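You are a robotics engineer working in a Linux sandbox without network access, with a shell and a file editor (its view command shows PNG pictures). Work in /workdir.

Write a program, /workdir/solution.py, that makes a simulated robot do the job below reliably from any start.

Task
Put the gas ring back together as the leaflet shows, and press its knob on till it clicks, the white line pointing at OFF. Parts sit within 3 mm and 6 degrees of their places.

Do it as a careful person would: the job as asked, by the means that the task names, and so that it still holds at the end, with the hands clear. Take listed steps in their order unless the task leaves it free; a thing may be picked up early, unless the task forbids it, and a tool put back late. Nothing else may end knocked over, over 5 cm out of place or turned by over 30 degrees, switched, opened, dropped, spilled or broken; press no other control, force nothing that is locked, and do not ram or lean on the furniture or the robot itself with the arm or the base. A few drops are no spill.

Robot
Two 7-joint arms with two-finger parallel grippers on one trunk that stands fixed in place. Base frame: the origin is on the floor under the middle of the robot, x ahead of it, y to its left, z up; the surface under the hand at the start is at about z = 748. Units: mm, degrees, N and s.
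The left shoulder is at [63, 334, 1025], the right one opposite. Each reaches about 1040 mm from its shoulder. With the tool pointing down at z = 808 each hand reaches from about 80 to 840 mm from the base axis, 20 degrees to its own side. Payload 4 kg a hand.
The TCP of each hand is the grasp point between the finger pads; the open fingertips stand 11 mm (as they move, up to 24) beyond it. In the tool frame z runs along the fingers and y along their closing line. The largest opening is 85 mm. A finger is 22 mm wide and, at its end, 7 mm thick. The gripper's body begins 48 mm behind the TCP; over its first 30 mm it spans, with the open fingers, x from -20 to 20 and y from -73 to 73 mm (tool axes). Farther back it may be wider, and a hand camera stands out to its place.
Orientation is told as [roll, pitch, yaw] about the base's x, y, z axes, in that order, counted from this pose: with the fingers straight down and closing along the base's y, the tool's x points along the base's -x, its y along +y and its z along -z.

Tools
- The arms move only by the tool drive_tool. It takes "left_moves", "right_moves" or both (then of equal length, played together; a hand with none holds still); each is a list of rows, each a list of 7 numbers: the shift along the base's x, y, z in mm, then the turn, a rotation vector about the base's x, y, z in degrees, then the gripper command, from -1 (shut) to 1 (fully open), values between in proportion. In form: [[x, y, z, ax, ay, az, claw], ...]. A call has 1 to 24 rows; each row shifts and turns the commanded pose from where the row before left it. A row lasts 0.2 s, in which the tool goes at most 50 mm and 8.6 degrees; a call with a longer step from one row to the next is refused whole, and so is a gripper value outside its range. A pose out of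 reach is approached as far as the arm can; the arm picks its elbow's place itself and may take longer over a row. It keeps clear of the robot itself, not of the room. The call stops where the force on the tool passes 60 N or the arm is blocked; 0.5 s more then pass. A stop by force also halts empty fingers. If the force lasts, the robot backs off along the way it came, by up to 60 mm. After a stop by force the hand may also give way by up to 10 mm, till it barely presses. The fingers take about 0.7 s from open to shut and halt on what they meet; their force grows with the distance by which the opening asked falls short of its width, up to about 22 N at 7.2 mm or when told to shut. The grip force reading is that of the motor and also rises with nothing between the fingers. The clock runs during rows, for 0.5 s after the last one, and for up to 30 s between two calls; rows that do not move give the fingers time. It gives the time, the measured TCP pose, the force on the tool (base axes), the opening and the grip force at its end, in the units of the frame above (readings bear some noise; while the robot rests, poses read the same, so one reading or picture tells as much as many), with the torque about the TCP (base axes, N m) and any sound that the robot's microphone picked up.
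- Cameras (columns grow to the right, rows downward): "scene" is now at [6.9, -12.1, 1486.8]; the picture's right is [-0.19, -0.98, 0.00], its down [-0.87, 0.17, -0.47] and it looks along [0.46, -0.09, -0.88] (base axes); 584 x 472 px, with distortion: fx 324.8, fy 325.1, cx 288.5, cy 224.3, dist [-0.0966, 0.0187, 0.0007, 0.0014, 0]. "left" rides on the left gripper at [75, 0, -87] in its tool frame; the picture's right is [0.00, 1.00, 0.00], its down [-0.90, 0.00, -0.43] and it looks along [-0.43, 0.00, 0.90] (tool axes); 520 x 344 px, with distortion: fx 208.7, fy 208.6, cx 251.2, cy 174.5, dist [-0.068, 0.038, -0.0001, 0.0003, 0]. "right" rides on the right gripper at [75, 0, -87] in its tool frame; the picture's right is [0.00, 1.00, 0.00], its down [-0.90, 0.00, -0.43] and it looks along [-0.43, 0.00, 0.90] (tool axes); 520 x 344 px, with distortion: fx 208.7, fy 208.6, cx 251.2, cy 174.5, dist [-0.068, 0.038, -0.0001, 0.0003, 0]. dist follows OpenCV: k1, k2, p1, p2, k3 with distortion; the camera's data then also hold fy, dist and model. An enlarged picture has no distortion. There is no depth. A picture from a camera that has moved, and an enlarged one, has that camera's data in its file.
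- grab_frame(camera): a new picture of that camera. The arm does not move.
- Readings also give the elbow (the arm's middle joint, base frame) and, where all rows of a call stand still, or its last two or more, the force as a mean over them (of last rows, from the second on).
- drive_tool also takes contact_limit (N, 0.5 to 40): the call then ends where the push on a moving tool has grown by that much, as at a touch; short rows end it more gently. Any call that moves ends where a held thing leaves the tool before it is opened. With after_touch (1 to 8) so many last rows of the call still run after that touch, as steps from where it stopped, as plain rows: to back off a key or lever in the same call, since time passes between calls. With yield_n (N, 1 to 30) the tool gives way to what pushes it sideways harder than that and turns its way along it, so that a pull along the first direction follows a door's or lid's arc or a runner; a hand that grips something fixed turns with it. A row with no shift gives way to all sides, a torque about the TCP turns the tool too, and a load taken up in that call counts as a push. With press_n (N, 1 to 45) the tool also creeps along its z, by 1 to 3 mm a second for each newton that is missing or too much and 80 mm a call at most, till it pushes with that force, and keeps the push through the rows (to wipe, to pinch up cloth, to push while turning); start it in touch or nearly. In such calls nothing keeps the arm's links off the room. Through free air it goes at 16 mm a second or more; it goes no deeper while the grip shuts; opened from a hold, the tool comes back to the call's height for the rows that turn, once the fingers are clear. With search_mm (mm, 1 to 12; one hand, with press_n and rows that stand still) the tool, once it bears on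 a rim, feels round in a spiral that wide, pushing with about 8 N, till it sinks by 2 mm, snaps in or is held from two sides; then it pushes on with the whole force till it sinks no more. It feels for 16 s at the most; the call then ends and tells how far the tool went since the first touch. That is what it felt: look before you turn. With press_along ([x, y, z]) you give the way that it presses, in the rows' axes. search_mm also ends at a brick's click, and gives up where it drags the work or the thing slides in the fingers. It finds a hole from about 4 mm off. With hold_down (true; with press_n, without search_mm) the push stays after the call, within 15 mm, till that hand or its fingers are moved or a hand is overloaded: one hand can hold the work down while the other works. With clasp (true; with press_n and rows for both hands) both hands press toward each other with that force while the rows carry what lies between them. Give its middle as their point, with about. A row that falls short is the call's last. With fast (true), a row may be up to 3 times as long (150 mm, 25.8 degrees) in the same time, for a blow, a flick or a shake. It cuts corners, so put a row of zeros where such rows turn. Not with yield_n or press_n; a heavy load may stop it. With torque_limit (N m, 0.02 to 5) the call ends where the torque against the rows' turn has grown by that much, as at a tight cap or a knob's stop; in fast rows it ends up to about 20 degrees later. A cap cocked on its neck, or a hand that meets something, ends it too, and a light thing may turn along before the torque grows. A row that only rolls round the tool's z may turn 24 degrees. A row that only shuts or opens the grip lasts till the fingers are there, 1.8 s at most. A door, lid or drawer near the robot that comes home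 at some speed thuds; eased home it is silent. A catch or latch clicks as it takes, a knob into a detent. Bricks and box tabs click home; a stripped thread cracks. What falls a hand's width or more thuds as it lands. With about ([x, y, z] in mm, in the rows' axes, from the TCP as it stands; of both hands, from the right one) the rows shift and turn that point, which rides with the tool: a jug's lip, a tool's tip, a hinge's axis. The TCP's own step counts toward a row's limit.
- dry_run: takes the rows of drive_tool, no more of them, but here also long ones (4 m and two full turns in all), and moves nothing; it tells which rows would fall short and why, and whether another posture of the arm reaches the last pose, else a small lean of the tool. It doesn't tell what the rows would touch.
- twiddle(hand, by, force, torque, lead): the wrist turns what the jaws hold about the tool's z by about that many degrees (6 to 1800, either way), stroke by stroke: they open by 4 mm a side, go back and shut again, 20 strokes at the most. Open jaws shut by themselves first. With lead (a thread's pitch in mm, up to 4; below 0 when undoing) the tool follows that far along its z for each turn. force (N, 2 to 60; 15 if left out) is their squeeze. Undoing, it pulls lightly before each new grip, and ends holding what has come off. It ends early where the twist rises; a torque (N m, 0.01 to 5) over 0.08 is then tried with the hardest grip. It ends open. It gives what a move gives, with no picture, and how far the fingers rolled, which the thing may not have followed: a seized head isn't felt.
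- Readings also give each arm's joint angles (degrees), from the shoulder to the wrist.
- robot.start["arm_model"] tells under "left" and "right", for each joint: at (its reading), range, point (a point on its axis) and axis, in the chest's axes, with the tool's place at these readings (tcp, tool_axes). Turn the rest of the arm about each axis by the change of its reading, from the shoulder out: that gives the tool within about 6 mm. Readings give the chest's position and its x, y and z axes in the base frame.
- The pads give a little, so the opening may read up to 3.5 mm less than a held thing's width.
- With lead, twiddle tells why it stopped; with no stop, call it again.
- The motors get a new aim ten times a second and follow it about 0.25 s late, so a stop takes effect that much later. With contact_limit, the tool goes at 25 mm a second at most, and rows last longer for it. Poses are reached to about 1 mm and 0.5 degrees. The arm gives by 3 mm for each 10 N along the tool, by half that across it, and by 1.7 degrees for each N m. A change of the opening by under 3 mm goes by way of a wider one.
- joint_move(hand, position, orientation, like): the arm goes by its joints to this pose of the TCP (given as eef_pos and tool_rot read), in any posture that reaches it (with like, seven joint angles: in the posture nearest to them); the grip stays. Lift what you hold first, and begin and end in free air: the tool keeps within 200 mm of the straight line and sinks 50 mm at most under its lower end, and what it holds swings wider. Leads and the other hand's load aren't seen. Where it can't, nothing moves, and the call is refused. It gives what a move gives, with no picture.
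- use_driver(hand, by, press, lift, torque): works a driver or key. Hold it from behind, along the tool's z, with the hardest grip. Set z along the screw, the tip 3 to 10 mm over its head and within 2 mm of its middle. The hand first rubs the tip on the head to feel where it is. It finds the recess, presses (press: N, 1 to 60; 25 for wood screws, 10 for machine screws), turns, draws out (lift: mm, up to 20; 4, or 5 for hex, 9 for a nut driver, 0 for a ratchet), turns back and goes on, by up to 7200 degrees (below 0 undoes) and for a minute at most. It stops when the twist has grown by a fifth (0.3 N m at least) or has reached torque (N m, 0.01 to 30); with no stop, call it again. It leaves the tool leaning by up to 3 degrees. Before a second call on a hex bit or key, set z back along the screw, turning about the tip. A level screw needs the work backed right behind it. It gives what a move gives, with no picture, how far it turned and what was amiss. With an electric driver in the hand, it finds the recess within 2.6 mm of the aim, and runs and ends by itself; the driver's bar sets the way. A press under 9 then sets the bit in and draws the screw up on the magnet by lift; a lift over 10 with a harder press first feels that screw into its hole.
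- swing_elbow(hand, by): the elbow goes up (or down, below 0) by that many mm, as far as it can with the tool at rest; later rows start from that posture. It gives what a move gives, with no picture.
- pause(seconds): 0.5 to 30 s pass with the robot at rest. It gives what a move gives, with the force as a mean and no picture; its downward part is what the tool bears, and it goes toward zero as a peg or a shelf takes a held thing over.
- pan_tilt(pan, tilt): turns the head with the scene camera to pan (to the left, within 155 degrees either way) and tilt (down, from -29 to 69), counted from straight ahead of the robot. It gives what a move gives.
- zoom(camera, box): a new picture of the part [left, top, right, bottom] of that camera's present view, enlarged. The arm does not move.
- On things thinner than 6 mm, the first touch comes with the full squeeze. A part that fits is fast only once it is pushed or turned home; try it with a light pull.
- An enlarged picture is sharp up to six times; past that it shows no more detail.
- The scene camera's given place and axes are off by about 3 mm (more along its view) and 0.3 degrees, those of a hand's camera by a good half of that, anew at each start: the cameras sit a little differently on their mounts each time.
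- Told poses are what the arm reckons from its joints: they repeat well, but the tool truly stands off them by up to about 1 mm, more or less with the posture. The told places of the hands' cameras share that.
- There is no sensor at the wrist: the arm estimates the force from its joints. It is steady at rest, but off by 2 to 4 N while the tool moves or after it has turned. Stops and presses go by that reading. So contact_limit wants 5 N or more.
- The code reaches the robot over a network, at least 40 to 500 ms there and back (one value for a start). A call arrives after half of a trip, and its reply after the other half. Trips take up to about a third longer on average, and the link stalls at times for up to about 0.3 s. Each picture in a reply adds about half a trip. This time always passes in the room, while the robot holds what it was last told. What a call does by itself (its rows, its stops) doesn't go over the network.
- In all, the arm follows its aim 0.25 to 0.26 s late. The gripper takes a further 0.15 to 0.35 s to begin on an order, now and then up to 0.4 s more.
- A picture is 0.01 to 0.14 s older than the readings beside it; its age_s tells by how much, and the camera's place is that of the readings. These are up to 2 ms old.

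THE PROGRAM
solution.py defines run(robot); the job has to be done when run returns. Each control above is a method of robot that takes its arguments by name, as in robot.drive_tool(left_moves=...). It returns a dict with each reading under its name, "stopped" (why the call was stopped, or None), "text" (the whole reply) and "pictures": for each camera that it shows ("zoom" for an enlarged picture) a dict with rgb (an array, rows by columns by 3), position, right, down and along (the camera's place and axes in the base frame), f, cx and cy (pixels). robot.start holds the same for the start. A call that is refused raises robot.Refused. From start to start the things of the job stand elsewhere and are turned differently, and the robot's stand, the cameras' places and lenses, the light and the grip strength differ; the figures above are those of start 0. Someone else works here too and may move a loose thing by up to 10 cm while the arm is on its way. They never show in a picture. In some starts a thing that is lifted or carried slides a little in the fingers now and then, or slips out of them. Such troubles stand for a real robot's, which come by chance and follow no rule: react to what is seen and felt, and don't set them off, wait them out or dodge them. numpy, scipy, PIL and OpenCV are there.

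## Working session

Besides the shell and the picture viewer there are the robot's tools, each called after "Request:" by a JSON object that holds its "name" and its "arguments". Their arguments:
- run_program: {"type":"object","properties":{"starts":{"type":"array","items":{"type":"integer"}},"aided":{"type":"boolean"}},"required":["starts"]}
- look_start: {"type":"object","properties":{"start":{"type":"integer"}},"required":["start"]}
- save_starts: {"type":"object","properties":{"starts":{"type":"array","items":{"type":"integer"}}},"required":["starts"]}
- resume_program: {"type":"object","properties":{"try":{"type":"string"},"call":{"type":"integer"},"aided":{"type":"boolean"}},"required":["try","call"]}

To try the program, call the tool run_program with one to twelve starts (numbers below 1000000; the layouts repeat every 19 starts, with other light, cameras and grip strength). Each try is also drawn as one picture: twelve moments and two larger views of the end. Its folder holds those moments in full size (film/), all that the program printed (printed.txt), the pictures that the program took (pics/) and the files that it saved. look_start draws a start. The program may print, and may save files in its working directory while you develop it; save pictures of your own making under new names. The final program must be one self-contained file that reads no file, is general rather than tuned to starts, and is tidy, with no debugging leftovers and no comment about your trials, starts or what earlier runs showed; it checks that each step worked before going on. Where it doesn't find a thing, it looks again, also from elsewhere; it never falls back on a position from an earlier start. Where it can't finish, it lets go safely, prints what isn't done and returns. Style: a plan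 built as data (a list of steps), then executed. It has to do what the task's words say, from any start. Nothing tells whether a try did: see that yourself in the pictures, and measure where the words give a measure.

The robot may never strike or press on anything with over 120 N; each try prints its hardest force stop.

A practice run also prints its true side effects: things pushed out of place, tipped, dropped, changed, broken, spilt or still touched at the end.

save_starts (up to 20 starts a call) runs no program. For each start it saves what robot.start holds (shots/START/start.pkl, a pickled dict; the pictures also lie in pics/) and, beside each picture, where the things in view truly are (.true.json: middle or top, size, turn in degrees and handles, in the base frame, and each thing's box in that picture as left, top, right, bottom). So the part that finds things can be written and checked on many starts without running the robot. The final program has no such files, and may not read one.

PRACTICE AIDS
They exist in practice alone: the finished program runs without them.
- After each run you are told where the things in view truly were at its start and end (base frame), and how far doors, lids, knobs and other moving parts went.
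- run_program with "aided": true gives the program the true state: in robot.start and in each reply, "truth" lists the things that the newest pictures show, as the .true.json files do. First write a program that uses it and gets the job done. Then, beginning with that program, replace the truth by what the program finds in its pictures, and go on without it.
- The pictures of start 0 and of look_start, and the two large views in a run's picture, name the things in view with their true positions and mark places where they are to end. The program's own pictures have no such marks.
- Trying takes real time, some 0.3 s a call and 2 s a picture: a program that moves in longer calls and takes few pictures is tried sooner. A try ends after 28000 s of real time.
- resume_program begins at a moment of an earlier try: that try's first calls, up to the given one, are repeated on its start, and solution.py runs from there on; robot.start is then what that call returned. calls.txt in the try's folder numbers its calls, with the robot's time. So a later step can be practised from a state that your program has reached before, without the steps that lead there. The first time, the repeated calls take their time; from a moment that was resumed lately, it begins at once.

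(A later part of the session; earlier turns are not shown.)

```bash
cd /workdir && cat build.sh && wc -l src/*.py && cat src/a_shapes.py
```

```text
#!/bin/bash
cd /workdir
if [ "$1" = final ]; then cat src/[a-e]_*.py > solution.py; else cat src/[a-e]_*.py src/z_debug.py $2 > solution.py; fi
python -m py_compile solution.py && wc -l solution.py
  432 src/a_shapes.py
  218 src/b_vision.py
  117 src/c_plan.py
  159 src/d_hand.py
  393 src/e_job.py
   68 src/z_debug.py
 1387 total
"""Put the gas ring together as its leaflet shows and press the knob on.

Every thing has a small model made of edges and solids. The edges are fitted to enlarged
pictures to measure a pose; the solids tell what is hidden and what a hand would hit.
PLAN lists the leaflet's steps. Each step finds its part, grips it, measures how it lies in
the fingers, lowers it onto its seat and looks whether it sits there.
Units are mm, degrees and N; poses are 4 x 4 matrices in the robot's base frame.
"""
from dataclasses import dataclass
from functools import lru_cache
from itertools import product

import cv2
import numpy as np
from numpy.linalg import inv, norm
from scipy.spatial.transform import Rotation

TABLE_Z = 748.0
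X, Y, Z = np.eye(3)


# ---------------------------------------------------------------------------------- poses

def shift(x=0.0, y=0.0, z=0.0):
    pose = np.eye(4)
    pose[:3, 3] = x, y, z
    return pose


def turn(vector):
    """The rotation by a rotation vector in degrees."""
    pose = np.eye(4)
    pose[:3, :3] = cv2.Rodrigues(np.radians(np.asarray(vector, float)))[0]
    return pose


def apply(pose, points):
    return np.asarray(points) @ pose[:3, :3].T + pose[:3, 3]


def nudged(pose, step=(0, 0, 0), spin=(0, 0, 0)):
    """The pose shifted along, and turned in place about, the base's axes."""
    result = turn(spin) @ pose
    result[:3, 3] = pose[:3, 3] + step
    return result


def difference(goal, pose):
    """The shift and the rotation vector that take pose to goal."""
    spin = Rotation.from_matrix(goal[:3, :3] @ pose[:3, :3].T).as_rotvec(degrees=True)
    return goal[:3, 3] - pose[:3, 3], spin


def angle_between(a, b):
    return np.degrees(np.arccos(np.clip(a @ b / (norm(a) * norm(b)), -1, 1)))


def heading(pose):
    """The turn about the vertical that is left when the tilt is taken out."""
    return np.degrees(np.arctan2(pose[1, 0] - pose[0, 1], pose[0, 0] + pose[1, 1]))


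def wrapped(angle, period=360.0):
    return (angle + period / 2) % period - period / 2


def compass(count):
    """Level unit vectors, evenly spread."""
    angle = np.arange(count) * 2 * np.pi / count
    return np.c_[np.cos(angle), np.sin(angle), np.zeros(count)]


def lattice(*axes):
    return np.stack(np.meshgrid(*axes, indexing="ij"), -1).reshape(-1, len(axes))


def centred(reach, step):
    count = int(round(reach / step))
    return np.arange(-count, count + 1) * float(step)


# --------------------------------------------------------------------------------- shapes

class Shape:
    """Edges to look for in pictures, and solids (tubes and blocks) that fill space."""

    def __init__(self, *members):
        """Members are (shape, pose) pairs that make up this shape."""
        self.edges = np.empty((0, 11))           # point, tangent, outward, rounding, weight
        self.tubes = np.empty((0, 4))            # inner radius, outer radius, half height, bevel
        self.blocks = np.empty((0, 4))           # three half sizes, bevel
        self.into_tubes = np.empty((0, 4, 4))
        self.into_blocks = np.empty((0, 4, 4))
        for shape, pose in members:
            edges = shape.edges.copy()
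            edges[:, :9] = (edges[:, :9].reshape(-1, 3) @ pose[:3, :3].T).reshape(-1, 9)
            edges[:, :3] += pose[:3, 3]
            self.edges = np.vstack([self.edges, edges])
            self.tubes = np.vstack([self.tubes, shape.tubes])
            self.blocks = np.vstack([self.blocks, shape.blocks])
            self.into_tubes = np.vstack([self.into_tubes, shape.into_tubes @ inv(pose)])
            self.into_blocks = np.vstack([self.into_blocks, shape.into_blocks @ inv(pose)])

    def _add_edge(self, points, tangents, outward, rounding, weight):
        rows = np.empty((len(points), 11))
        rows[:, :3], rows[:, 3:6], rows[:, 6:9] = points, tangents, outward
        rows[:, 9], rows[:, 10] = rounding, weight
        self.edges = np.vstack([self.edges, rows])

    def circles(self, profile, at=(0, 0), count=48, weight=1.0):
        """Level circles through the (radius, height) corners of a turned profile."""
        ring = compass(count)
        for radius, height in profile:
            self._add_edge(ring * radius + [*at, height], np.cross(Z, ring), 0, 0, weight)

    def line(self, start, end, count, rounding=0.0, outward=(0, 0, 0), weight=1.0):
        """A straight edge; with rounding, the axis of a rod or of a rounded corner."""
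        start, along = np.asarray(start, float), np.subtract(end, start)
        points = start + (np.arange(count)[:, None] + 0.5) / count * along
        outward = np.divide(outward, max(norm(outward), 1e-9))
        self._add_edge(points, along / norm(along), outward, rounding, weight)

    def polygon(self, corners, count, weight=1.0):
        for start, end in zip(corners, np.roll(corners, -1, axis=0)):
            self.line(start, end, count, weight=weight)

    def tube(self, inner, outer, low, high, at=(0, 0), bevel=0.5):
        self.tubes = np.vstack([self.tubes, [inner or -outer, outer, (high - low) / 2, bevel]])
        self.into_tubes = np.vstack([self.into_tubes, [inv(shift(*at, (low + high) / 2))]])

    def block(self, corner, opposite, bevel=0.4):
        self.blocks = np.vstack([self.blocks, [*abs(np.subtract(opposite, corner)) / 2, bevel]])
        self.into_blocks = np.vstack([self.into_blocks, [shift(*np.add(corner, opposite) / -2)]])

    def rounded_block(self, low, high, rounding, counts, weight=1.0):
        """A block with the outlines of its rounded upper and upright corners."""
        self.block(low, high, bevel=0.35 * rounding)
        (x0, y0, z0), (x1, y1, z1) = np.add(low, rounding), np.subtract(high, rounding)
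        for y, side in ((y0, -Y), (y1, Y)):
            self.line((x0, y, z1), (x1, y, z1), counts[0], rounding, side + Z, weight)
        for x, end in ((x0, -X), (x1, X)):
            self.line((x, y0, z1), (x, y1, z1), counts[1], rounding, end + Z, weight)
            for y, side in ((y0, -Y), (y1, Y)):
                self.line((x, y, z0), (x, y, z1), counts[2], rounding, side + end, weight)

    @staticmethod
    def _local(frames, points):
        """Coordinates as [axis, solid, point] in each solid's own frame."""
        return (frames[:, :3, :3] @ np.transpose(points) + frames[:, :3, 3:]).transpose(1, 0, 2)

    def hides(self, points, eye, grow=0.0):
        """Which points have a solid between them and the eye."""
        def span(start, ray, half):
            ray = np.where(abs(ray) < 1e-9, 1e-9, ray)
            first, second = (-half - start) / ray, (half - start) / ray
            return np.maximum(np.minimum(first, second), 0), np.minimum(np.maximum(first, second), 1)

        start = self._local(self.into_tubes, points)
        ray = self._local(self.into_tubes, [eye]) - start
        inner, outer, half, bevel = self.tubes.T[..., None]
        enter, leave = span(start[2], ray[2], half - bevel + grow)
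        nearest = -(start[0] * ray[0] + start[1] * ray[1]) / (ray[0] ** 2 + ray[1] ** 2 + 1e-9)
        first, middle, last = ((start[0] + t * ray[0]) ** 2 + (start[1] + t * ray[1]) ** 2
                               for t in (enter, np.clip(nearest, enter, leave), leave))
        in_tube = ((enter < leave) & (middle < (outer - bevel + grow) ** 2)
                   & (np.sqrt(np.maximum(first, last)) > inner + bevel - grow))
        start = self._local(self.into_blocks, points)
        ray = self._local(self.into_blocks, [eye]) - start
        enter, leave = span(start, ray, (self.blocks.T[:3] - self.blocks.T[3] + grow)[..., None])
        return in_tube.any(0) | (enter.max(0) < leave.min(0)).any(0)

    def distance(self, points):
        """How far each point is from the nearest solid (below zero inside one)."""
        def signed(excess):
            return np.sqrt((np.maximum(excess, 0) ** 2).sum(0)) + np.minimum(excess.max(0), 0)

        local = self._local(self.into_tubes, points)
        inner, outer, half, _ = self.tubes.T[..., None]
        radius = np.hypot(local[0], local[1])
        tubes = signed(np.stack([np.maximum(inner - radius, radius - outer), abs(local[2]) - half]))
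        blocks = signed(abs(self._local(self.into_blocks, points)) - self.blocks.T[:3, :, None])
        return np.vstack([tubes, blocks]).min(0, initial=1e3)

    def outline(self, pose, eye, stride=1):
        """The edge points that face the eye, with their tangents and weights, in the base frame."""
        eye = apply(inv(pose), eye)
        edges = self.edges[::stride]
        rods = edges[edges[:, 9] > 0]
        tangent, rounding = rods[:, 3:6], rods[:, 9:10]
        sight = eye - rods[:, :3]
        sight -= tangent * (sight * tangent).sum(1, keepdims=True)
        depth = np.maximum(norm(sight, axis=1, keepdims=True), rounding + 1e-6)
        rows = [edges[edges[:, 9] == 0]]
        for side in (-1, 1):
            normal = (sight * rounding + side * np.cross(tangent, sight)
                      * np.sqrt(depth ** 2 - rounding ** 2)) / depth ** 2
            grazed = rods.copy()
            grazed[:, :3] += rounding * normal
            rows.append(grazed[(normal * rods[:, 6:9]).sum(1) >= 0.7 * norm(rods[:, 6:9], axis=1)])
        rows = np.vstack(rows)
        rows = rows[~self.hides(rows[:, :3], eye)]
        return apply(pose, rows[:, :3]), rows[:, 3:6] @ pose[:3, :3].T, rows[:, 10]


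def fourfold(shape, start=0.0):
    return Shape(*[(shape, turn(Z * (start + 90 * k))) for k in range(4)])


BODY_HEIGHT, BOARD_HEIGHT = 60.0, 12.0
SHAFT = (-147.2, 0.0)


def body_shape(socket=98.1, socket_outer=11.0, socket_inner=6.3, socket_height=4.0, plate=43.6,
               plate_top=41.6, plate_height=7.0, jet=12.0, jet_top=10.6, jet_height=22.0,
               nozzle=7.9, igniter_at=36.4, igniter=3.4, shaft_height=14.0, washer_height=1.5):
    """The origin is on the top under the burner; x runs from the knob's shaft to the burner."""
    rubber = Shape()
    rubber.circles([(socket_outer, 0), (socket_outer, socket_height - 0.6), (socket_inner, 0),
                    (socket_inner, socket_height - 0.3)], (socket, 0), 20)
    rubber.tube(socket_inner, socket_outer, 0, socket_height, (socket, 0))
    shape = fourfold(rubber, 45)
    shape.rounded_block((-180, -125, -BODY_HEIGHT), (110, 125, 0), 6, (24, 20, 2), 0.5)
    shape.circles([(plate, 0)], weight=0.5)
    shape.circles([(plate, plate_height - 2), (plate_top, plate_height)])
    shape.tube(0, plate, -1, plate_height, bevel=1.1)
    shape.circles([(jet, plate_height), (jet, jet_height - 1.4), (jet_top, jet_height),
                   (nozzle, jet_height)], count=24)
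    shape.line((0, 0, plate_height), (0, 0, jet_height - 1.4), 4, jet)
    shape.tube(0, jet, 0, jet_height, bevel=0.8)
    shape.line((0, -igniter_at, 9), (0, -igniter_at, 32), 8, igniter)
    shape.tube(0, igniter, 0, 35, (0, -igniter_at))
    shape.circles([(9, 0), (9, washer_height)], SHAFT, 24)
    shape.tube(0, 9, -1, washer_height, SHAFT, 0.2)
    shape.circles([(3, shaft_height - 1), (2, shaft_height)], SHAFT, 12)
    shape.line((*SHAFT, 2), (*SHAFT, shaft_height - 1), 8, 3.0)
    shape.tube(0, 3, 0, shaft_height, SHAFT, 0.55)
    shape.polygon([(-124, 0, 0), (-117.7, 3.2, 0), (-117.7, -3.2, 0)], 4)
    shape.block((110, -85, -48), (127, -45, -20))
    return shape


def dish_shape(rim=78.0, rim_inner=75.7, height=13.4, wall_foot=75.4, wall_low=4.4, foot=78.0,
               foot_height=1.5, hole=44.6, hole_height=2.5):
    shape = Shape()
    shape.circles([(rim, height - 0.3), (rim_inner, height), (wall_foot, wall_low),
                   (foot, foot_height)], count=72)
    shape.circles([(hole, hole_height)], count=72, weight=2.0)
    shape.tube(75.7, 78, 2, height, bevel=0.45)
    shape.tube(hole, 76, 0, 2.5, bevel=0.4)
    return shape


def head_shape(radius=28.0, shoulder=16.0, spigot=17.2, height=22.0, bore=12.6, chamfer=0.8,
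               lug_at=36.4, lug=8.5, lug_height=8.0, lug_bore=4.45):
    """x points at the lug that goes over the igniter."""
    shape = Shape()
    shape.circles([(radius, chamfer), (radius, shoulder - chamfer), (radius - chamfer, shoulder),
                   (spigot, shoulder), (spigot, height - chamfer), (spigot - chamfer, height),
                   (bore + chamfer, height), (bore, height - chamfer)])
    shape.circles([(bore, chamfer)], count=24)
    shape.line((0, 0, 1), (0, 0, shoulder - 1), 5, radius)
    shape.tube(bore, radius, 0, shoulder)
    shape.tube(bore, spigot, 0, height)
    shape.circles([(lug, chamfer), (lug, lug_height - chamfer), (lug - chamfer, lug_height),
                   (lug_bore + chamfer, lug_height), (lug_bore, lug_height - chamfer)],
                  (lug_at, 0), 20)
    shape.line((lug_at, 0, 1), (lug_at, 0, lug_height - 1), 3, lug)
    shape.tube(lug_bore, lug, 0, lug_height, (lug_at, 0))
    return shape


def crown_shape(radius=29.1, flange=5.0, shoulder=12.0, spigot=21.8, height=17.0, bore=18.0,
                chamfer=0.8):
    shape = Shape()
    shape.circles([(radius, chamfer), (spigot, height - chamfer), (spigot - chamfer, height),
                   (bore + chamfer, height), (bore, height - chamfer), (bore, chamfer)])
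    shape.circles([(radius, flange - chamfer), (radius - chamfer, flange), (spigot, shoulder),
                   (bore, flange - chamfer), (bore, shoulder + chamfer)], weight=0.4)
    shape.circles([(radius - 0.4, shoulder)], weight=0.2)
    shape.tube(bore, radius, 0, shoulder, bevel=0.6)
    shape.tube(bore, spigot, 0, height, bevel=0.45)
    return shape


def cap_shape(radius=28.5, foot=28.4, side=9.0):
    shape = Shape()
    shape.circles([(foot, 0.4), (radius, side)], count=90)
    shape.line((0, 0, 1), (0, 0, side - 1), 4, radius)
    shape.tube(0, radius, 0, side, bevel=0.3)
    shape.tube(0, 20, 5, 11, bevel=0.8)
    return shape


def support_shape(outer=101.8, inner=94.3, ring_low=17.4, ring_high=26.6, half=3.1, tip=34.1,
                  step=49.7, under=47.0, ledge=54.0, top=62.0, leg=92.5, leg_outer=102.7,
                  foot_at=98.1, foot=5.4):
    """x runs along one of the four arms."""
    arm = Shape()
    corners = [(leg_outer, ring_high + 2), (leg_outer, top), (step, top), (step, ledge),
               (tip, ledge), (tip, under), (leg, under), (leg, ring_high + 2)]
    for (x0, z0), (x1, z1), count in zip(corners, corners[1:], (8, 12, 3, 4, 3, 12, 6)):
        for y in (-half, half):
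            arm.line((x0, y, z0), (x1, y, z1), count)
    for x, z in corners[1:6]:
        arm.line((x, -half, z), (x, half, z), 2)
    arm.block((tip, -half, under), (leg_outer, half, ledge))
    arm.block((step, -half, under), (leg_outer, half, top))
    arm.block((leg, -half, ring_low), (leg_outer, half, top))
    arm.line((foot_at, 0, 1), (foot_at, 0, ring_low), 6, foot)
    arm.circles([(foot - 0.2, 0.5)], (foot_at, 0), 12)
    arm.tube(0, foot, 0, ring_low, (foot_at, 0))
    shape = fourfold(arm)
    shape.circles([(r, z) for r in (inner, outer) for z in (ring_low, ring_high)], count=90)
    shape.tube(inner, outer, ring_low, ring_high)
    return shape


def trivet_shape(outer=48.0, inner=42.3, height=12.0, chamfer=0.8, half=2.4, spoke_low=1.0):
    """x runs along one of the four spokes."""
    spoke = Shape()
    for y in (-half, half):
        spoke.line((4, y, height), (inner - 1, y, height), 12)
        spoke.line((4, y, spoke_low), (inner - 1, y, spoke_low), 12, weight=0.6)
    spoke.block((0, -half, spoke_low), (inner + 1, half, height))
    shape = fourfold(spoke)
    shape.circles([(outer, height - chamfer), (outer - chamfer, height),
                   (inner + chamfer / 2, height - chamfer / 2)], count=64)
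    shape.circles([(outer, chamfer), (inner, chamfer)], count=64, weight=0.6)
    shape.tube(inner, outer, 0, height, bevel=0.45)
    return shape


def knob_shape(foot=17.0, neck=15.5, shoulder=14.0, length=14.9, half=5.4, height=28.2,
               rounding=3.0, mark_from=1.9, mark_to=12.6, mark_half=1.4):
    """x runs along the white line, toward the end that it points at."""
    shape = Shape()
    shape.circles([(foot, 0.1), (neck, shoulder)], count=60)
    for share in (0.2, 0.4, 0.6, 0.8):
        shape.line((0, 0, share * shoulder - 1), (0, 0, share * shoulder + 1), 1,
                   foot + share * (neck - foot))
    shape.tube(0, neck, 0, shoulder, bevel=0.2)
    shape.tube(0, (foot + neck) / 2, 0, shoulder / 2, bevel=0.1)
    shape.rounded_block((-length, -half, shoulder - 2), (length, half, height), rounding, (14, 4, 7))
    for y in (-mark_half, mark_half):
        shape.line((mark_from, y, height), (mark_to, y, height), 8, weight=2.0)
    for x in (mark_from, mark_to):
        shape.line((x, -mark_half, height), (x, mark_half, height), 3, weight=2.0)
    return shape


def board_shape():
    """The origin is in the middle of its top; y runs along its length."""
    shape = Shape()
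    shape.polygon([(-169, -379, 0), (169, -379, 0), (169, 379, 0), (-169, 379, 0)], 40)
    shape.block((-170, -380, -BOARD_HEIGHT), (170, 380, 0))
    return shape


def leaflet_shape(lean=28.0, height=300.0):
    """The origin is in the middle of its lower edge; it leans back toward x."""
    sheet = Shape()
    sheet.polygon([(0, -210, 0), (0, 210, 0), (0, 210, height), (0, -210, height)], 30)
    sheet.block((0, -210, 0), (4, 210, height))
    shape = Shape((sheet, turn(Y * lean)))
    shape.block((100, -210, 0), (195, 210, 180), bevel=40)
    return shape


FULL_OPENING = 85.2


def fingertip(opening):
    """How far the fingertips stand beyond the TCP at this opening."""
    return 11.0 + 57.0 * (np.sqrt(1 - (opening / 114 - 0.08) ** 2) - 0.745)


def pad_shape(gap=42.6, rubber=1.55, thick=6.6, half=11.0, tip=11.1, length=37.5, rounding=4.9):
    """The outlines of the fully open finger pads, in the tool frame."""
    pad = Shape()
    arc = [(np.sin(a), np.cos(a)) for a in np.radians([0, 30, 60, 90])]
    side = [(half - rounding + rounding * s, tip - rounding + rounding * c) for s, c in arc]
    side.append((half, tip - length))
    path = side[::-1] + [(-x, z) for x, z in side[:1]]
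    for (x0, z0), (x1, z1), count in zip(path[1:], path[2:], (2, 2, 2, 10)):
        pad.line((x0, 0, z0), (x1, 0, z1), count)
    for (x0, z0), (x1, z1), count in zip(side, side[1:], (2, 2, 2, 20)):
        pad.line((-x0, 0, z0), (-x1, 0, z1), count)
    shape = Shape((pad, shift(y=gap)), (pad, shift(y=-gap)))
    for sign in (-1, 1):
        for depth in (rubber, thick):
            y = sign * (gap + depth)
            shape.line((half, y, tip - length), (half, y, tip - rounding), 16)
        shape.line((half, sign * (gap + rubber), tip - length), (half, y, tip - length), 6)
        shape.line((half - rounding, sign * gap, tip - rounding),
                   (half - rounding, y, tip - rounding), 10, rounding, X + Z)
    return shape


@lru_cache(None)
def gripper_shape(opening):
    """What the gripper hides from its own camera, in the tool frame."""
    shape, inner, tip = Shape(), opening / 2, fingertip(opening)
    for sign in (-1, 1):
        shape.block((-11, sign * inner, tip - 38), (11, sign * (inner + 7.6), tip))
        shape.block((-8, sign * inner, tip - 45), (8, sign * (inner + 14), tip - 6))
        shape.block((-15, sign * (inner - 4), -70), (15, sign * (inner + 33), tip - 37))
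        shape.block((-20, sign * max(inner - 22, 2), -90), (20, sign * (inner + 36), tip - 52))
    shape.block((-20, -40, -100), (20, 40, -48))
    return shape


@lru_cache(None)
def gripper_points(opening):
    """Points on the gripper, its camera and the wrist, in the tool frame."""
    inner, tip = opening / 2, fingertip(opening)
    across = (-11, -5.5, 0, 5.5, 11)
    finger = [lattice((-7, 0, 7), (inner, inner + 4, inner + 7.5), [tip]),
              lattice(across, (inner, inner + 7.5), tip - np.array([4, 9, 15, 22, 30])),
              lattice((-8, 0, 8), [inner + 14], tip - np.array([7, 13, 20, 28, 36])),
              lattice((-14, 0, 14), [inner + 24], [tip - 40])]
    for share in np.linspace(0, 1, 6):
        outer = (1 - share) * (inner + 34) + share * (65 + opening / 11)
        finger.append(lattice((-14, 0, 14), [outer], [(1 - share) * (tip - 45) - share * 88]))
    finger = np.vstack(finger)
    return np.vstack([finger, finger * (1, -1, 1),
                      lattice((-20, 0, 20), centred(30, 15), [-48]),
                      lattice((45, 60, 72, 84, 96), (-15, 0, 15), (-83, -105)),
                      lattice((-48, -35), (-17, 0, 17), [-80]),
                      lattice((60, 82), centred(45, 22.5), (-130, -155)),
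                      *[compass(12) * 48 + (0, 0, z) for z in (-95, -140, -190, -240)]])
```

```bash
cd /workdir && cat src/b_vision.py src/c_plan.py
```

```text
# --------------------------------------------------------------------------------- vision

class View:
    """A picture without distortion and the pose of the camera that took it."""

    def __init__(self, rgb, camera, focal, centre, screen=None):
        self.rgb = rgb.astype(np.float32)
        self.camera, self.eye = camera, camera[:3, 3]
        self.focal, self.centre = focal, np.asarray(centre, float)
        self.screen = screen or Shape()          # what the robot itself puts in the way
        self.size = np.array(rgb.shape[1::-1])
        self._cache = {}

    def project(self, points):
        local = (points - self.eye) @ self.camera[:3, :3]
        return local[..., :2] / np.maximum(local[..., 2:], 1.0) * self.focal + self.centre

    def shows(self, points, border=3):
        pixels = self.project(points)
        return ((pixels > border) & (pixels < self.size - 1 - border)).all(-1)

    def scale(self, point):
        """Pixels to the mm at this point."""
        return self.focal / max((point - self.eye) @ self.camera[:3, 2], 1.0)

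    def normals(self, points, tangents):
        along = self.project(points + 0.1 * tangents) - self.project(points)
        return along[:, ::-1] * (-1, 1) / (norm(along, axis=1, keepdims=True) + 1e-12)

    def reduced(self, factor):
        """This view made smaller by about that factor."""
        level = int(np.clip(round(2 * np.log2(factor)), 0, 8))
        if level and level not in self._cache:
            ratio = 2 ** (-level / 2)
            rgb = cv2.resize(self.rgb, None, fx=ratio, fy=ratio, interpolation=cv2.INTER_AREA)
            self._cache[level] = View(rgb, self.camera, self.focal * ratio,
                                      (self.centre + 0.5) * ratio - 0.5, self.screen)
        return self._cache[level] if level else self

    @property
    def gradients(self):
        """Per pixel: the colour gradient's products xx, xy and yy, and the brightness."""
        if "gradients" not in self._cache:
            smooth = cv2.GaussianBlur(self.rgb, (0, 0), 0.7)
            dx, dy = (cv2.Scharr(smooth, cv2.CV_32F, *order) / 32 for order in ((1, 0), (0, 1)))
            self._cache["gradients"] = np.dstack([(dx * dx).sum(2), (dx * dy).sum(2),
                                                  (dy * dy).sum(2), smooth.mean(2) + 25])
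        return self._cache["gradients"]

    @property
    def edge_maps(self):
        """For each of eight directions: how clearly an edge of that direction passes nearby."""
        if "edges" not in self._cache:
            xx, xy, yy, light = self.gradients.transpose(2, 0, 1)
            power = np.hypot(xx - yy, 2 * xy) / light ** 2
            angle = np.arctan2(2 * xy, xx - yy)
            strength = power / (power + 0.1 ** 2)
            maps = np.array([cv2.GaussianBlur(cv2.dilate(
                strength * np.maximum(np.cos(angle - k * np.pi / 4), 0), np.ones((2, 2))), (0, 0), 0.8)
                for k in range(8)])
            maps -= 0.7 * maps.mean(0)
            maps[:, [0, -1]] = maps[:, :, [0, -1]] = 0
            self._cache["edges"] = maps
        return self._cache["edges"]

    @property
    def colours(self):
        """Per pixel: the logarithms of the brightness and of red over blue."""
        if "colours" not in self._cache:
            rgb = cv2.GaussianBlur(self.rgb, (0, 0), 1.0) + 12
            self._cache["colours"] = np.log(np.dstack([rgb.mean(2), rgb[..., 0] / rgb[..., 2]]))
        return self._cache["colours"]

    def sample(self, image, points):
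        pixels = np.clip(np.rint(self.project(points)).astype(int), 0, self.size - 1)
        return image[pixels[..., 1], pixels[..., 0]]

    def nearest_edges(self, pixels, normals, blur):
        """The signed way from each pixel to the edges near it, and how sure that match is."""
        ways = centred(3 * blur + 1, 0.5)
        spots = (pixels[:, None] + ways[:, None] * normals[:, None]).astype(np.float32)
        xx, xy, yy, light = cv2.remap(self.gradients, spots, None, cv2.INTER_LINEAR).transpose(2, 0, 1)
        nx, ny = normals.T[..., None]
        across = np.maximum(nx * nx * xx + 2 * nx * ny * xy + ny * ny * yy, 0)
        power = np.maximum(across - 3 * (xx + yy - across), 0) / np.maximum(light, 1) ** 2
        across = np.sqrt(across)
        before, here, after = across[:, :-2], across[:, 1:-1], across[:, 2:]
        peak = (here > before) & (here >= after)
        ways = ways[1:-1] + 0.25 * peak * (before - after) / np.minimum(before - 2 * here + after, -1e-9)
        votes = peak * (power / (power + 0.06 ** 2))[:, 1:-1] * np.exp(-0.5 * (ways / blur) ** 2)
        return (votes * ways).sum(1) / (votes.sum(1) + 1e-9), votes.max(1)


@dataclass
class Sighting:
    pose: np.ndarray
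    match: float     # the share of the edges in plain view that the picture confirms
    seen: float      # the share of the edges that is in plain view


def exposed(shape, pose, view, cover, stride=1):
    """The outline that lies in the picture with nothing in front of it, and its share of all."""
    points, tangents, weights = shape.outline(pose, view.eye, stride)
    free = view.shows(points) & ~view.screen.hides(points, view.eye, 1.5)
    if cover is not None:
        free &= ~cover.hides(points, view.eye, 0.3)
    return points[free], tangents[free], weights[free], weights[free].sum() / weights.sum()


def fit(shape, pose, views, cover=None, reach=2.0, slack=(10, 10, 10, 10, 10, 10)):
    """Pull the shape's edges onto those in the views, from up to about twice reach away.

    Slack says how far the pose may stray along and about the base's axes."""
    start, stiffness = pose, 1 / np.square(np.array(slack, float))
    blurs = [reach / 2 ** k for k in range(8) if reach / 2 ** k > 0.3] + [0.22]
    for blur in blurs:
        outlines = [exposed(shape, pose, view, cover) for view in views]
        anchor = inv(pose)
        for _ in range(4):
            normal = np.diag(stiffness)
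            pull = stiffness * np.concatenate(difference(start, pose))
            motion, confirmed, total = pose @ anchor, 0.0, 1e-9
            for view, (points, tangents, weights, _) in zip(views, outlines):
                if len(points) < 10:
                    continue
                points, tangents = apply(motion, points), tangents @ motion[:3, :3].T
                view = view.reduced(blur * view.scale(points.mean(0)) / 2.2)
                width = max(blur * view.scale(points.mean(0)), 0.9)
                pixels, normals = view.project(points), view.normals(points, tangents)
                ways, sure = view.nearest_edges(pixels, normals, width)
                slant = -(normals * (pixels - view.centre)).sum(1) / view.focal
                depth = (points - view.eye) @ view.camera[:3, 2]
                rate = np.c_[normals, slant] @ view.camera[:3, :3].T * (view.focal / depth)[:, None]
                rate = np.c_[rate, np.radians(np.cross(points - pose[:3, 3], rate))]
                trust = weights * sure / (sure + 0.2) / (2 * width) ** 2
                normal = normal + rate.T @ (rate * trust[:, None])
                pull = pull + 1.25 * rate.T @ (trust * ways)
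                confirmed, total = confirmed + weights @ sure, total + weights.sum()
            step = np.linalg.solve(normal, pull)
            pose = nudged(pose, step[:3], step[3:])
            if abs(step).max() < 0.04 * blur:
                break
    return Sighting(pose, confirmed / total, max(outline[3] for outline in outlines))


def scan(shape, poses, offsets, view, grain, cover=None, keep=3):
    """Try each pose at each offset on a picture of about grain mm a pixel; return the best."""
    view = view.reduced(grain * view.scale(poses[0][:3, 3]))
    maps, results = view.edge_maps, []
    steps = (offsets @ view.camera[:3, :3]).astype(np.float32)
    for pose in poses:
        points, tangents, weights, seen = exposed(shape, pose, view, cover, 1 + len(shape.edges) // 250)
        if seen < 0.1:
            continue
        normals = view.normals(points, tangents)
        bins = np.rint(np.arctan2(normals[:, 1], normals[:, 0]) * 8 / np.pi).astype(int) % 8
        local = ((points - view.eye) @ view.camera[:3, :3]).astype(np.float32)
        zoom = view.focal / (local[:, 2] + steps[:, 2:])
        columns, rows = (np.clip((local[:, k] + steps[:, k:k + 1]) * zoom + float(view.centre[k] + 0.5),
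                                 0, int(view.size[k]) - 1).astype(np.int32) for k in (0, 1))
        scores = maps[bins, rows, columns] @ weights / weights.sum() * min(1.0, 0.5 + seen)
        best = scores.argmax()
        results.append((scores[best], nudged(pose, offsets[best])))
    results.sort(key=lambda result: -result[0])
    return [pose for _, pose in results[:keep]]


def spots(views, places, probe, count):
    """The places at which a round patch stands out most from what lies all round it."""
    tint, rings = probe
    scores = np.zeros(len(places))
    for view in views:
        shown = view.shows(places, 0)
        image = view.colours @ np.array(tint, np.float32)
        contrast = np.array([[view.sample(image, places[shown] + on * way + height * Z)
                              - view.sample(image, places[shown] + off * way + height * Z)
                              for way in compass(12)] for on, off, height in rings])
        contrast = np.sort(np.tanh(contrast / 0.45).mean(0), axis=0)
        scores[shown] = np.maximum(scores[shown], contrast[1:9].mean(0))
    found = []
    while len(found) < count and scores.max() > 0.12:
        best = scores.argmax()
        distance = norm(places - places[best], axis=1)
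        found.append(places[(scores > scores[best] - 0.03) & (distance < 15)].mean(0))
        scores[distance < 26] = 0
    return found


def best_fit(shape, poses, view, cover, reach, slack):
    """The fit that matches best; of two that match alike, the more upright one."""
    return max((fit(shape, pose, [view], cover, reach, slack) for pose in poses),
               key=lambda found: found.match - 0.0015 * angle_between(found.pose[:3, 2], Z),
               default=Sighting(np.eye(4), 0.0, 0.0))


def camera_pose(picture):
    pose = shift(*picture["position"])
    left, _, right = np.linalg.svd(np.array([picture[k] for k in ("right", "down", "along")]).T)
    pose[:3, :3] = left @ right
    return pose


def enlarge(robot, name, lens, camera, points):
    """An enlarged picture of these points from the camera with this lens and pose."""
    height, width = lens["rgb"].shape[:2]
    local = apply(inv(camera), points)
    flat = np.clip(local[:, :2] / np.maximum(local[:, 2:], 1.0), -1.3, 1.3)
    square = (flat ** 2).sum(1, keepdims=True)
    k1, k2 = lens["dist"][:2]
    pixels = flat * (1 + k1 * square + k2 * square ** 2) * lens["f"] + (lens["cx"], lens["cy"])
    size = np.array([width, height])
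    low, high = np.clip(pixels.min(0), 0, size - 1), np.clip(pixels.max(0), 0, size - 1)
    half = np.maximum((high - low) / 2, size / 13)
    middle = np.clip((low + high) / 2, half, size - 1 - half)
    box = [int(v) for v in np.rint([*(middle - half), *(middle + half)])]
    return robot.zoom(camera=name, box=box)["pictures"]["zoom"]


# -------------------------------------------------------------------------- parts and plan

DOWN = turn(Y * 180)
GREY, DARK, BRASS = (-0.5, -1.0), (-1.0, -0.3), (0.0, 1.0)


@dataclass(frozen=True, eq=False)
class Grip:
    tool: np.ndarray     # the tool's pose in the part's frame
    width: float         # the opening that holds the part
    opening: float       # the opening to come and to leave with
    cost: float


def grips(width, opening, tip, angles, offsets=((0, 0),), leans=(0, 10, 20), cost=0.0):
    """Grips with the fingertips that high, turned round the part and leaning in its plane."""
    result = []
    for angle, offset, lean in product(angles, offsets, sorted({*leans, *np.negative(leans)})):
        for rise in sorted({share * 11 * np.sin(np.radians(abs(lean))) for share in (0.3, 1.0)}):
            tool = (turn(Z * angle) @ shift(*offset, tip + rise) @ turn(Y * lean) @ DOWN
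                    @ shift(z=-fingertip(width)))
            result.append(Grip(tool, width, opening, cost + abs(lean) / 15 + (rise / 2.5) ** 2))
    return result


@dataclass(frozen=True, eq=False)
class Part:
    name: str
    shape: Shape
    radius: float
    height: float
    period: float        # the turn after which it looks the same; 0 if it is round
    tilts: tuple         # how far it may lie tilted
    probe: tuple         # its tint, and (radius on it, radius off it, height) to compare at
    grips: list

    def surround(self, pose, margin):
        """Points that enclose the part at this pose."""
        ring = compass(12) * (norm(self.shape.edges[:, :2], axis=1).max() + margin)
        return apply(pose, np.vstack([ring - Z * margin / 2, ring + Z * (self.height + margin / 2)]))

    def aligned(self, pose, model):
        """Of the poses that look like this one, the one that is turned most like the model."""
        angle = heading(inv(pose) @ model)
        return pose @ turn(Z * (angle - wrapped(angle, self.period) if self.period else angle))

    def locate(self, view, guess, cover, reach, depth=4.0):
        """Its pose within reach of the guessed place, however it is turned and tilted."""
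        grain, middle = max(1.0, self.radius / 40), shift(z=self.height / 2)
        slack = (10, 10, depth, 10, 10, 10)
        turns = np.arange(0, self.period or 1, np.clip(220 * grain / self.radius, 5, 15))
        tilts = [Z * 0] + [way * tilt for tilt in self.tilts for way in compass(tilt // 2 + 3)]
        place = shift(*(guess @ middle)[:3, 3])
        poses = [guess] + [place @ turn(tilt) @ turn(Z * angle) @ inv(middle)
                           for tilt, angle in product(tilts, turns)]
        offsets = lattice(centred(reach, 1.4 * grain), centred(reach, 1.4 * grain), [0])
        poses = scan(self.shape, poses, offsets, view, 1.2 * grain, cover, keep=10)
        found = best_fit(self.shape, poses, view, cover, 1.3 * grain, slack)
        if self.period == 360 and found.seen:
            poses = [found.pose @ turn(Z * angle) for angle in range(0, 360, 4)]
            offsets = lattice(centred(2.1, 0.7), centred(2.1, 0.7), [0])
            poses = [found.pose] + scan(self.shape, poses, offsets, view, 0.7, cover)
            found = best_fit(self.shape, poses, view, cover, 0.8, slack)
        return Sighting(self.aligned(found.pose, guess), found.match, found.seen)

    def follow(self, view, guess, cover, tool):
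        """Its pose when it may have slid and swivelled between the fingers of this tool."""
        grain = max(0.8, self.radius / 60)
        pivot = tool @ shift(z=15)
        poses = [pivot @ turn(Y * angle) @ inv(pivot) @ guess for angle in centred(24, 3)]
        offsets = lattice(centred(8, grain), [0], centred(8, grain)) @ tool[:3, :3].T
        poses = [guess] + scan(self.shape, poses, offsets, view, grain, cover)
        return best_fit(self.shape, poses, view, cover, 1.2 * grain, (5, 5, 5, 5, 5, 5))


ALL_ROUND, QUARTERS, FAR_LEANS = range(0, 360, 15), range(0, 360, 90), (0, 10, 20, 30, 40)
BODY, BOARD, LEAFLET = body_shape(), board_shape(), leaflet_shape()
DISH = Part("drip dish", dish_shape(), 78, 13.4, 0, (6, 12), (GREY, [(60, 95, 4), (60, 28, 2)]),
            grips(4.3, 20, 5.5, ALL_ROUND, ((0, 76.5), (0, -76.5)), (0, 8, 16)))
HEAD = Part("burner head", head_shape(), 28, 22, 360, (12, 24), (GREY, [(22, 48, 14)]),
            grips(57.1, 71, 3.0, range(135, 226, 15), leans=FAR_LEANS)
            + grips(57.1, 71, 3.0, range(-45, 46, 15), leans=FAR_LEANS, cost=4))
CROWN = Part("flame crown", crown_shape(), 29, 17, 0, (12, 24), (BRASS, [(24, 42, 12)]),
             grips(58.1, 71, 2.0, ALL_ROUND, leans=FAR_LEANS))
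CAP = Part("burner cap", cap_shape(), 28.5, 11, 0, (10, 20), (DARK, [(10, 40, 8), (22, 40, 8)]),
           grips(56.9, 70, 1.6, ALL_ROUND, leans=(0, 10, 20, 30)))
SUPPORT = Part("pan support", support_shape(), 103, 62, 90, (4,),
               (DARK, [(98, 116, 22), (98, 80, 22)]),
               grips(68.9, 85, 47.0, QUARTERS, ((0, 68.4), (0, -68.4)), (0, 10)))
TRIVET = Part("trivet", trivet_shape(), 48, 12, 90, (8, 16), (GREY, [(45, 60, 9), (45, 30, 9)]),
              grips(6.0, 19, 2.5, QUARTERS, ((19, 0), (-19, 0))))
KNOB = Part("knob", knob_shape(), 17, 28, 360, (12, 24, 36), (DARK, [(11, 30, 12)]),
            grips(10.8, 26, 15.0, (0, 180), leans=(0, 10, 20, 30))
            + grips(32.5, 46, 4.0, ALL_ROUND, leans=FAR_LEANS, cost=8))
SEARCH_ORDER = (DISH, SUPPORT, CROWN, HEAD, TRIVET, CAP, KNOB)


@dataclass(frozen=True, eq=False)
class Step:
    part: Part
    seat: np.ndarray     # the part's place in the body's frame
    entry: float         # how far over the seat it meets what guides it
    on: Part = None      # the part that centres it, if not the body
    press: tuple = ()    # the forces with which to press it on, in turn, till it clicks


PLAN = [
    Step(DISH, shift(), entry=8),
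    Step(HEAD, shift(z=7) @ turn(Z * -90), entry=28),
    Step(CROWN, shift(z=23), entry=6, on=HEAD),
    Step(CAP, shift(z=35), entry=6, on=CROWN),
    Step(SUPPORT, turn(Z * 45), entry=4),
    Step(TRIVET, shift(z=54), entry=8, on=SUPPORT),
    Step(KNOB, shift(*SHAFT, 2), entry=12, press=(15, 25, 35)),
]
```

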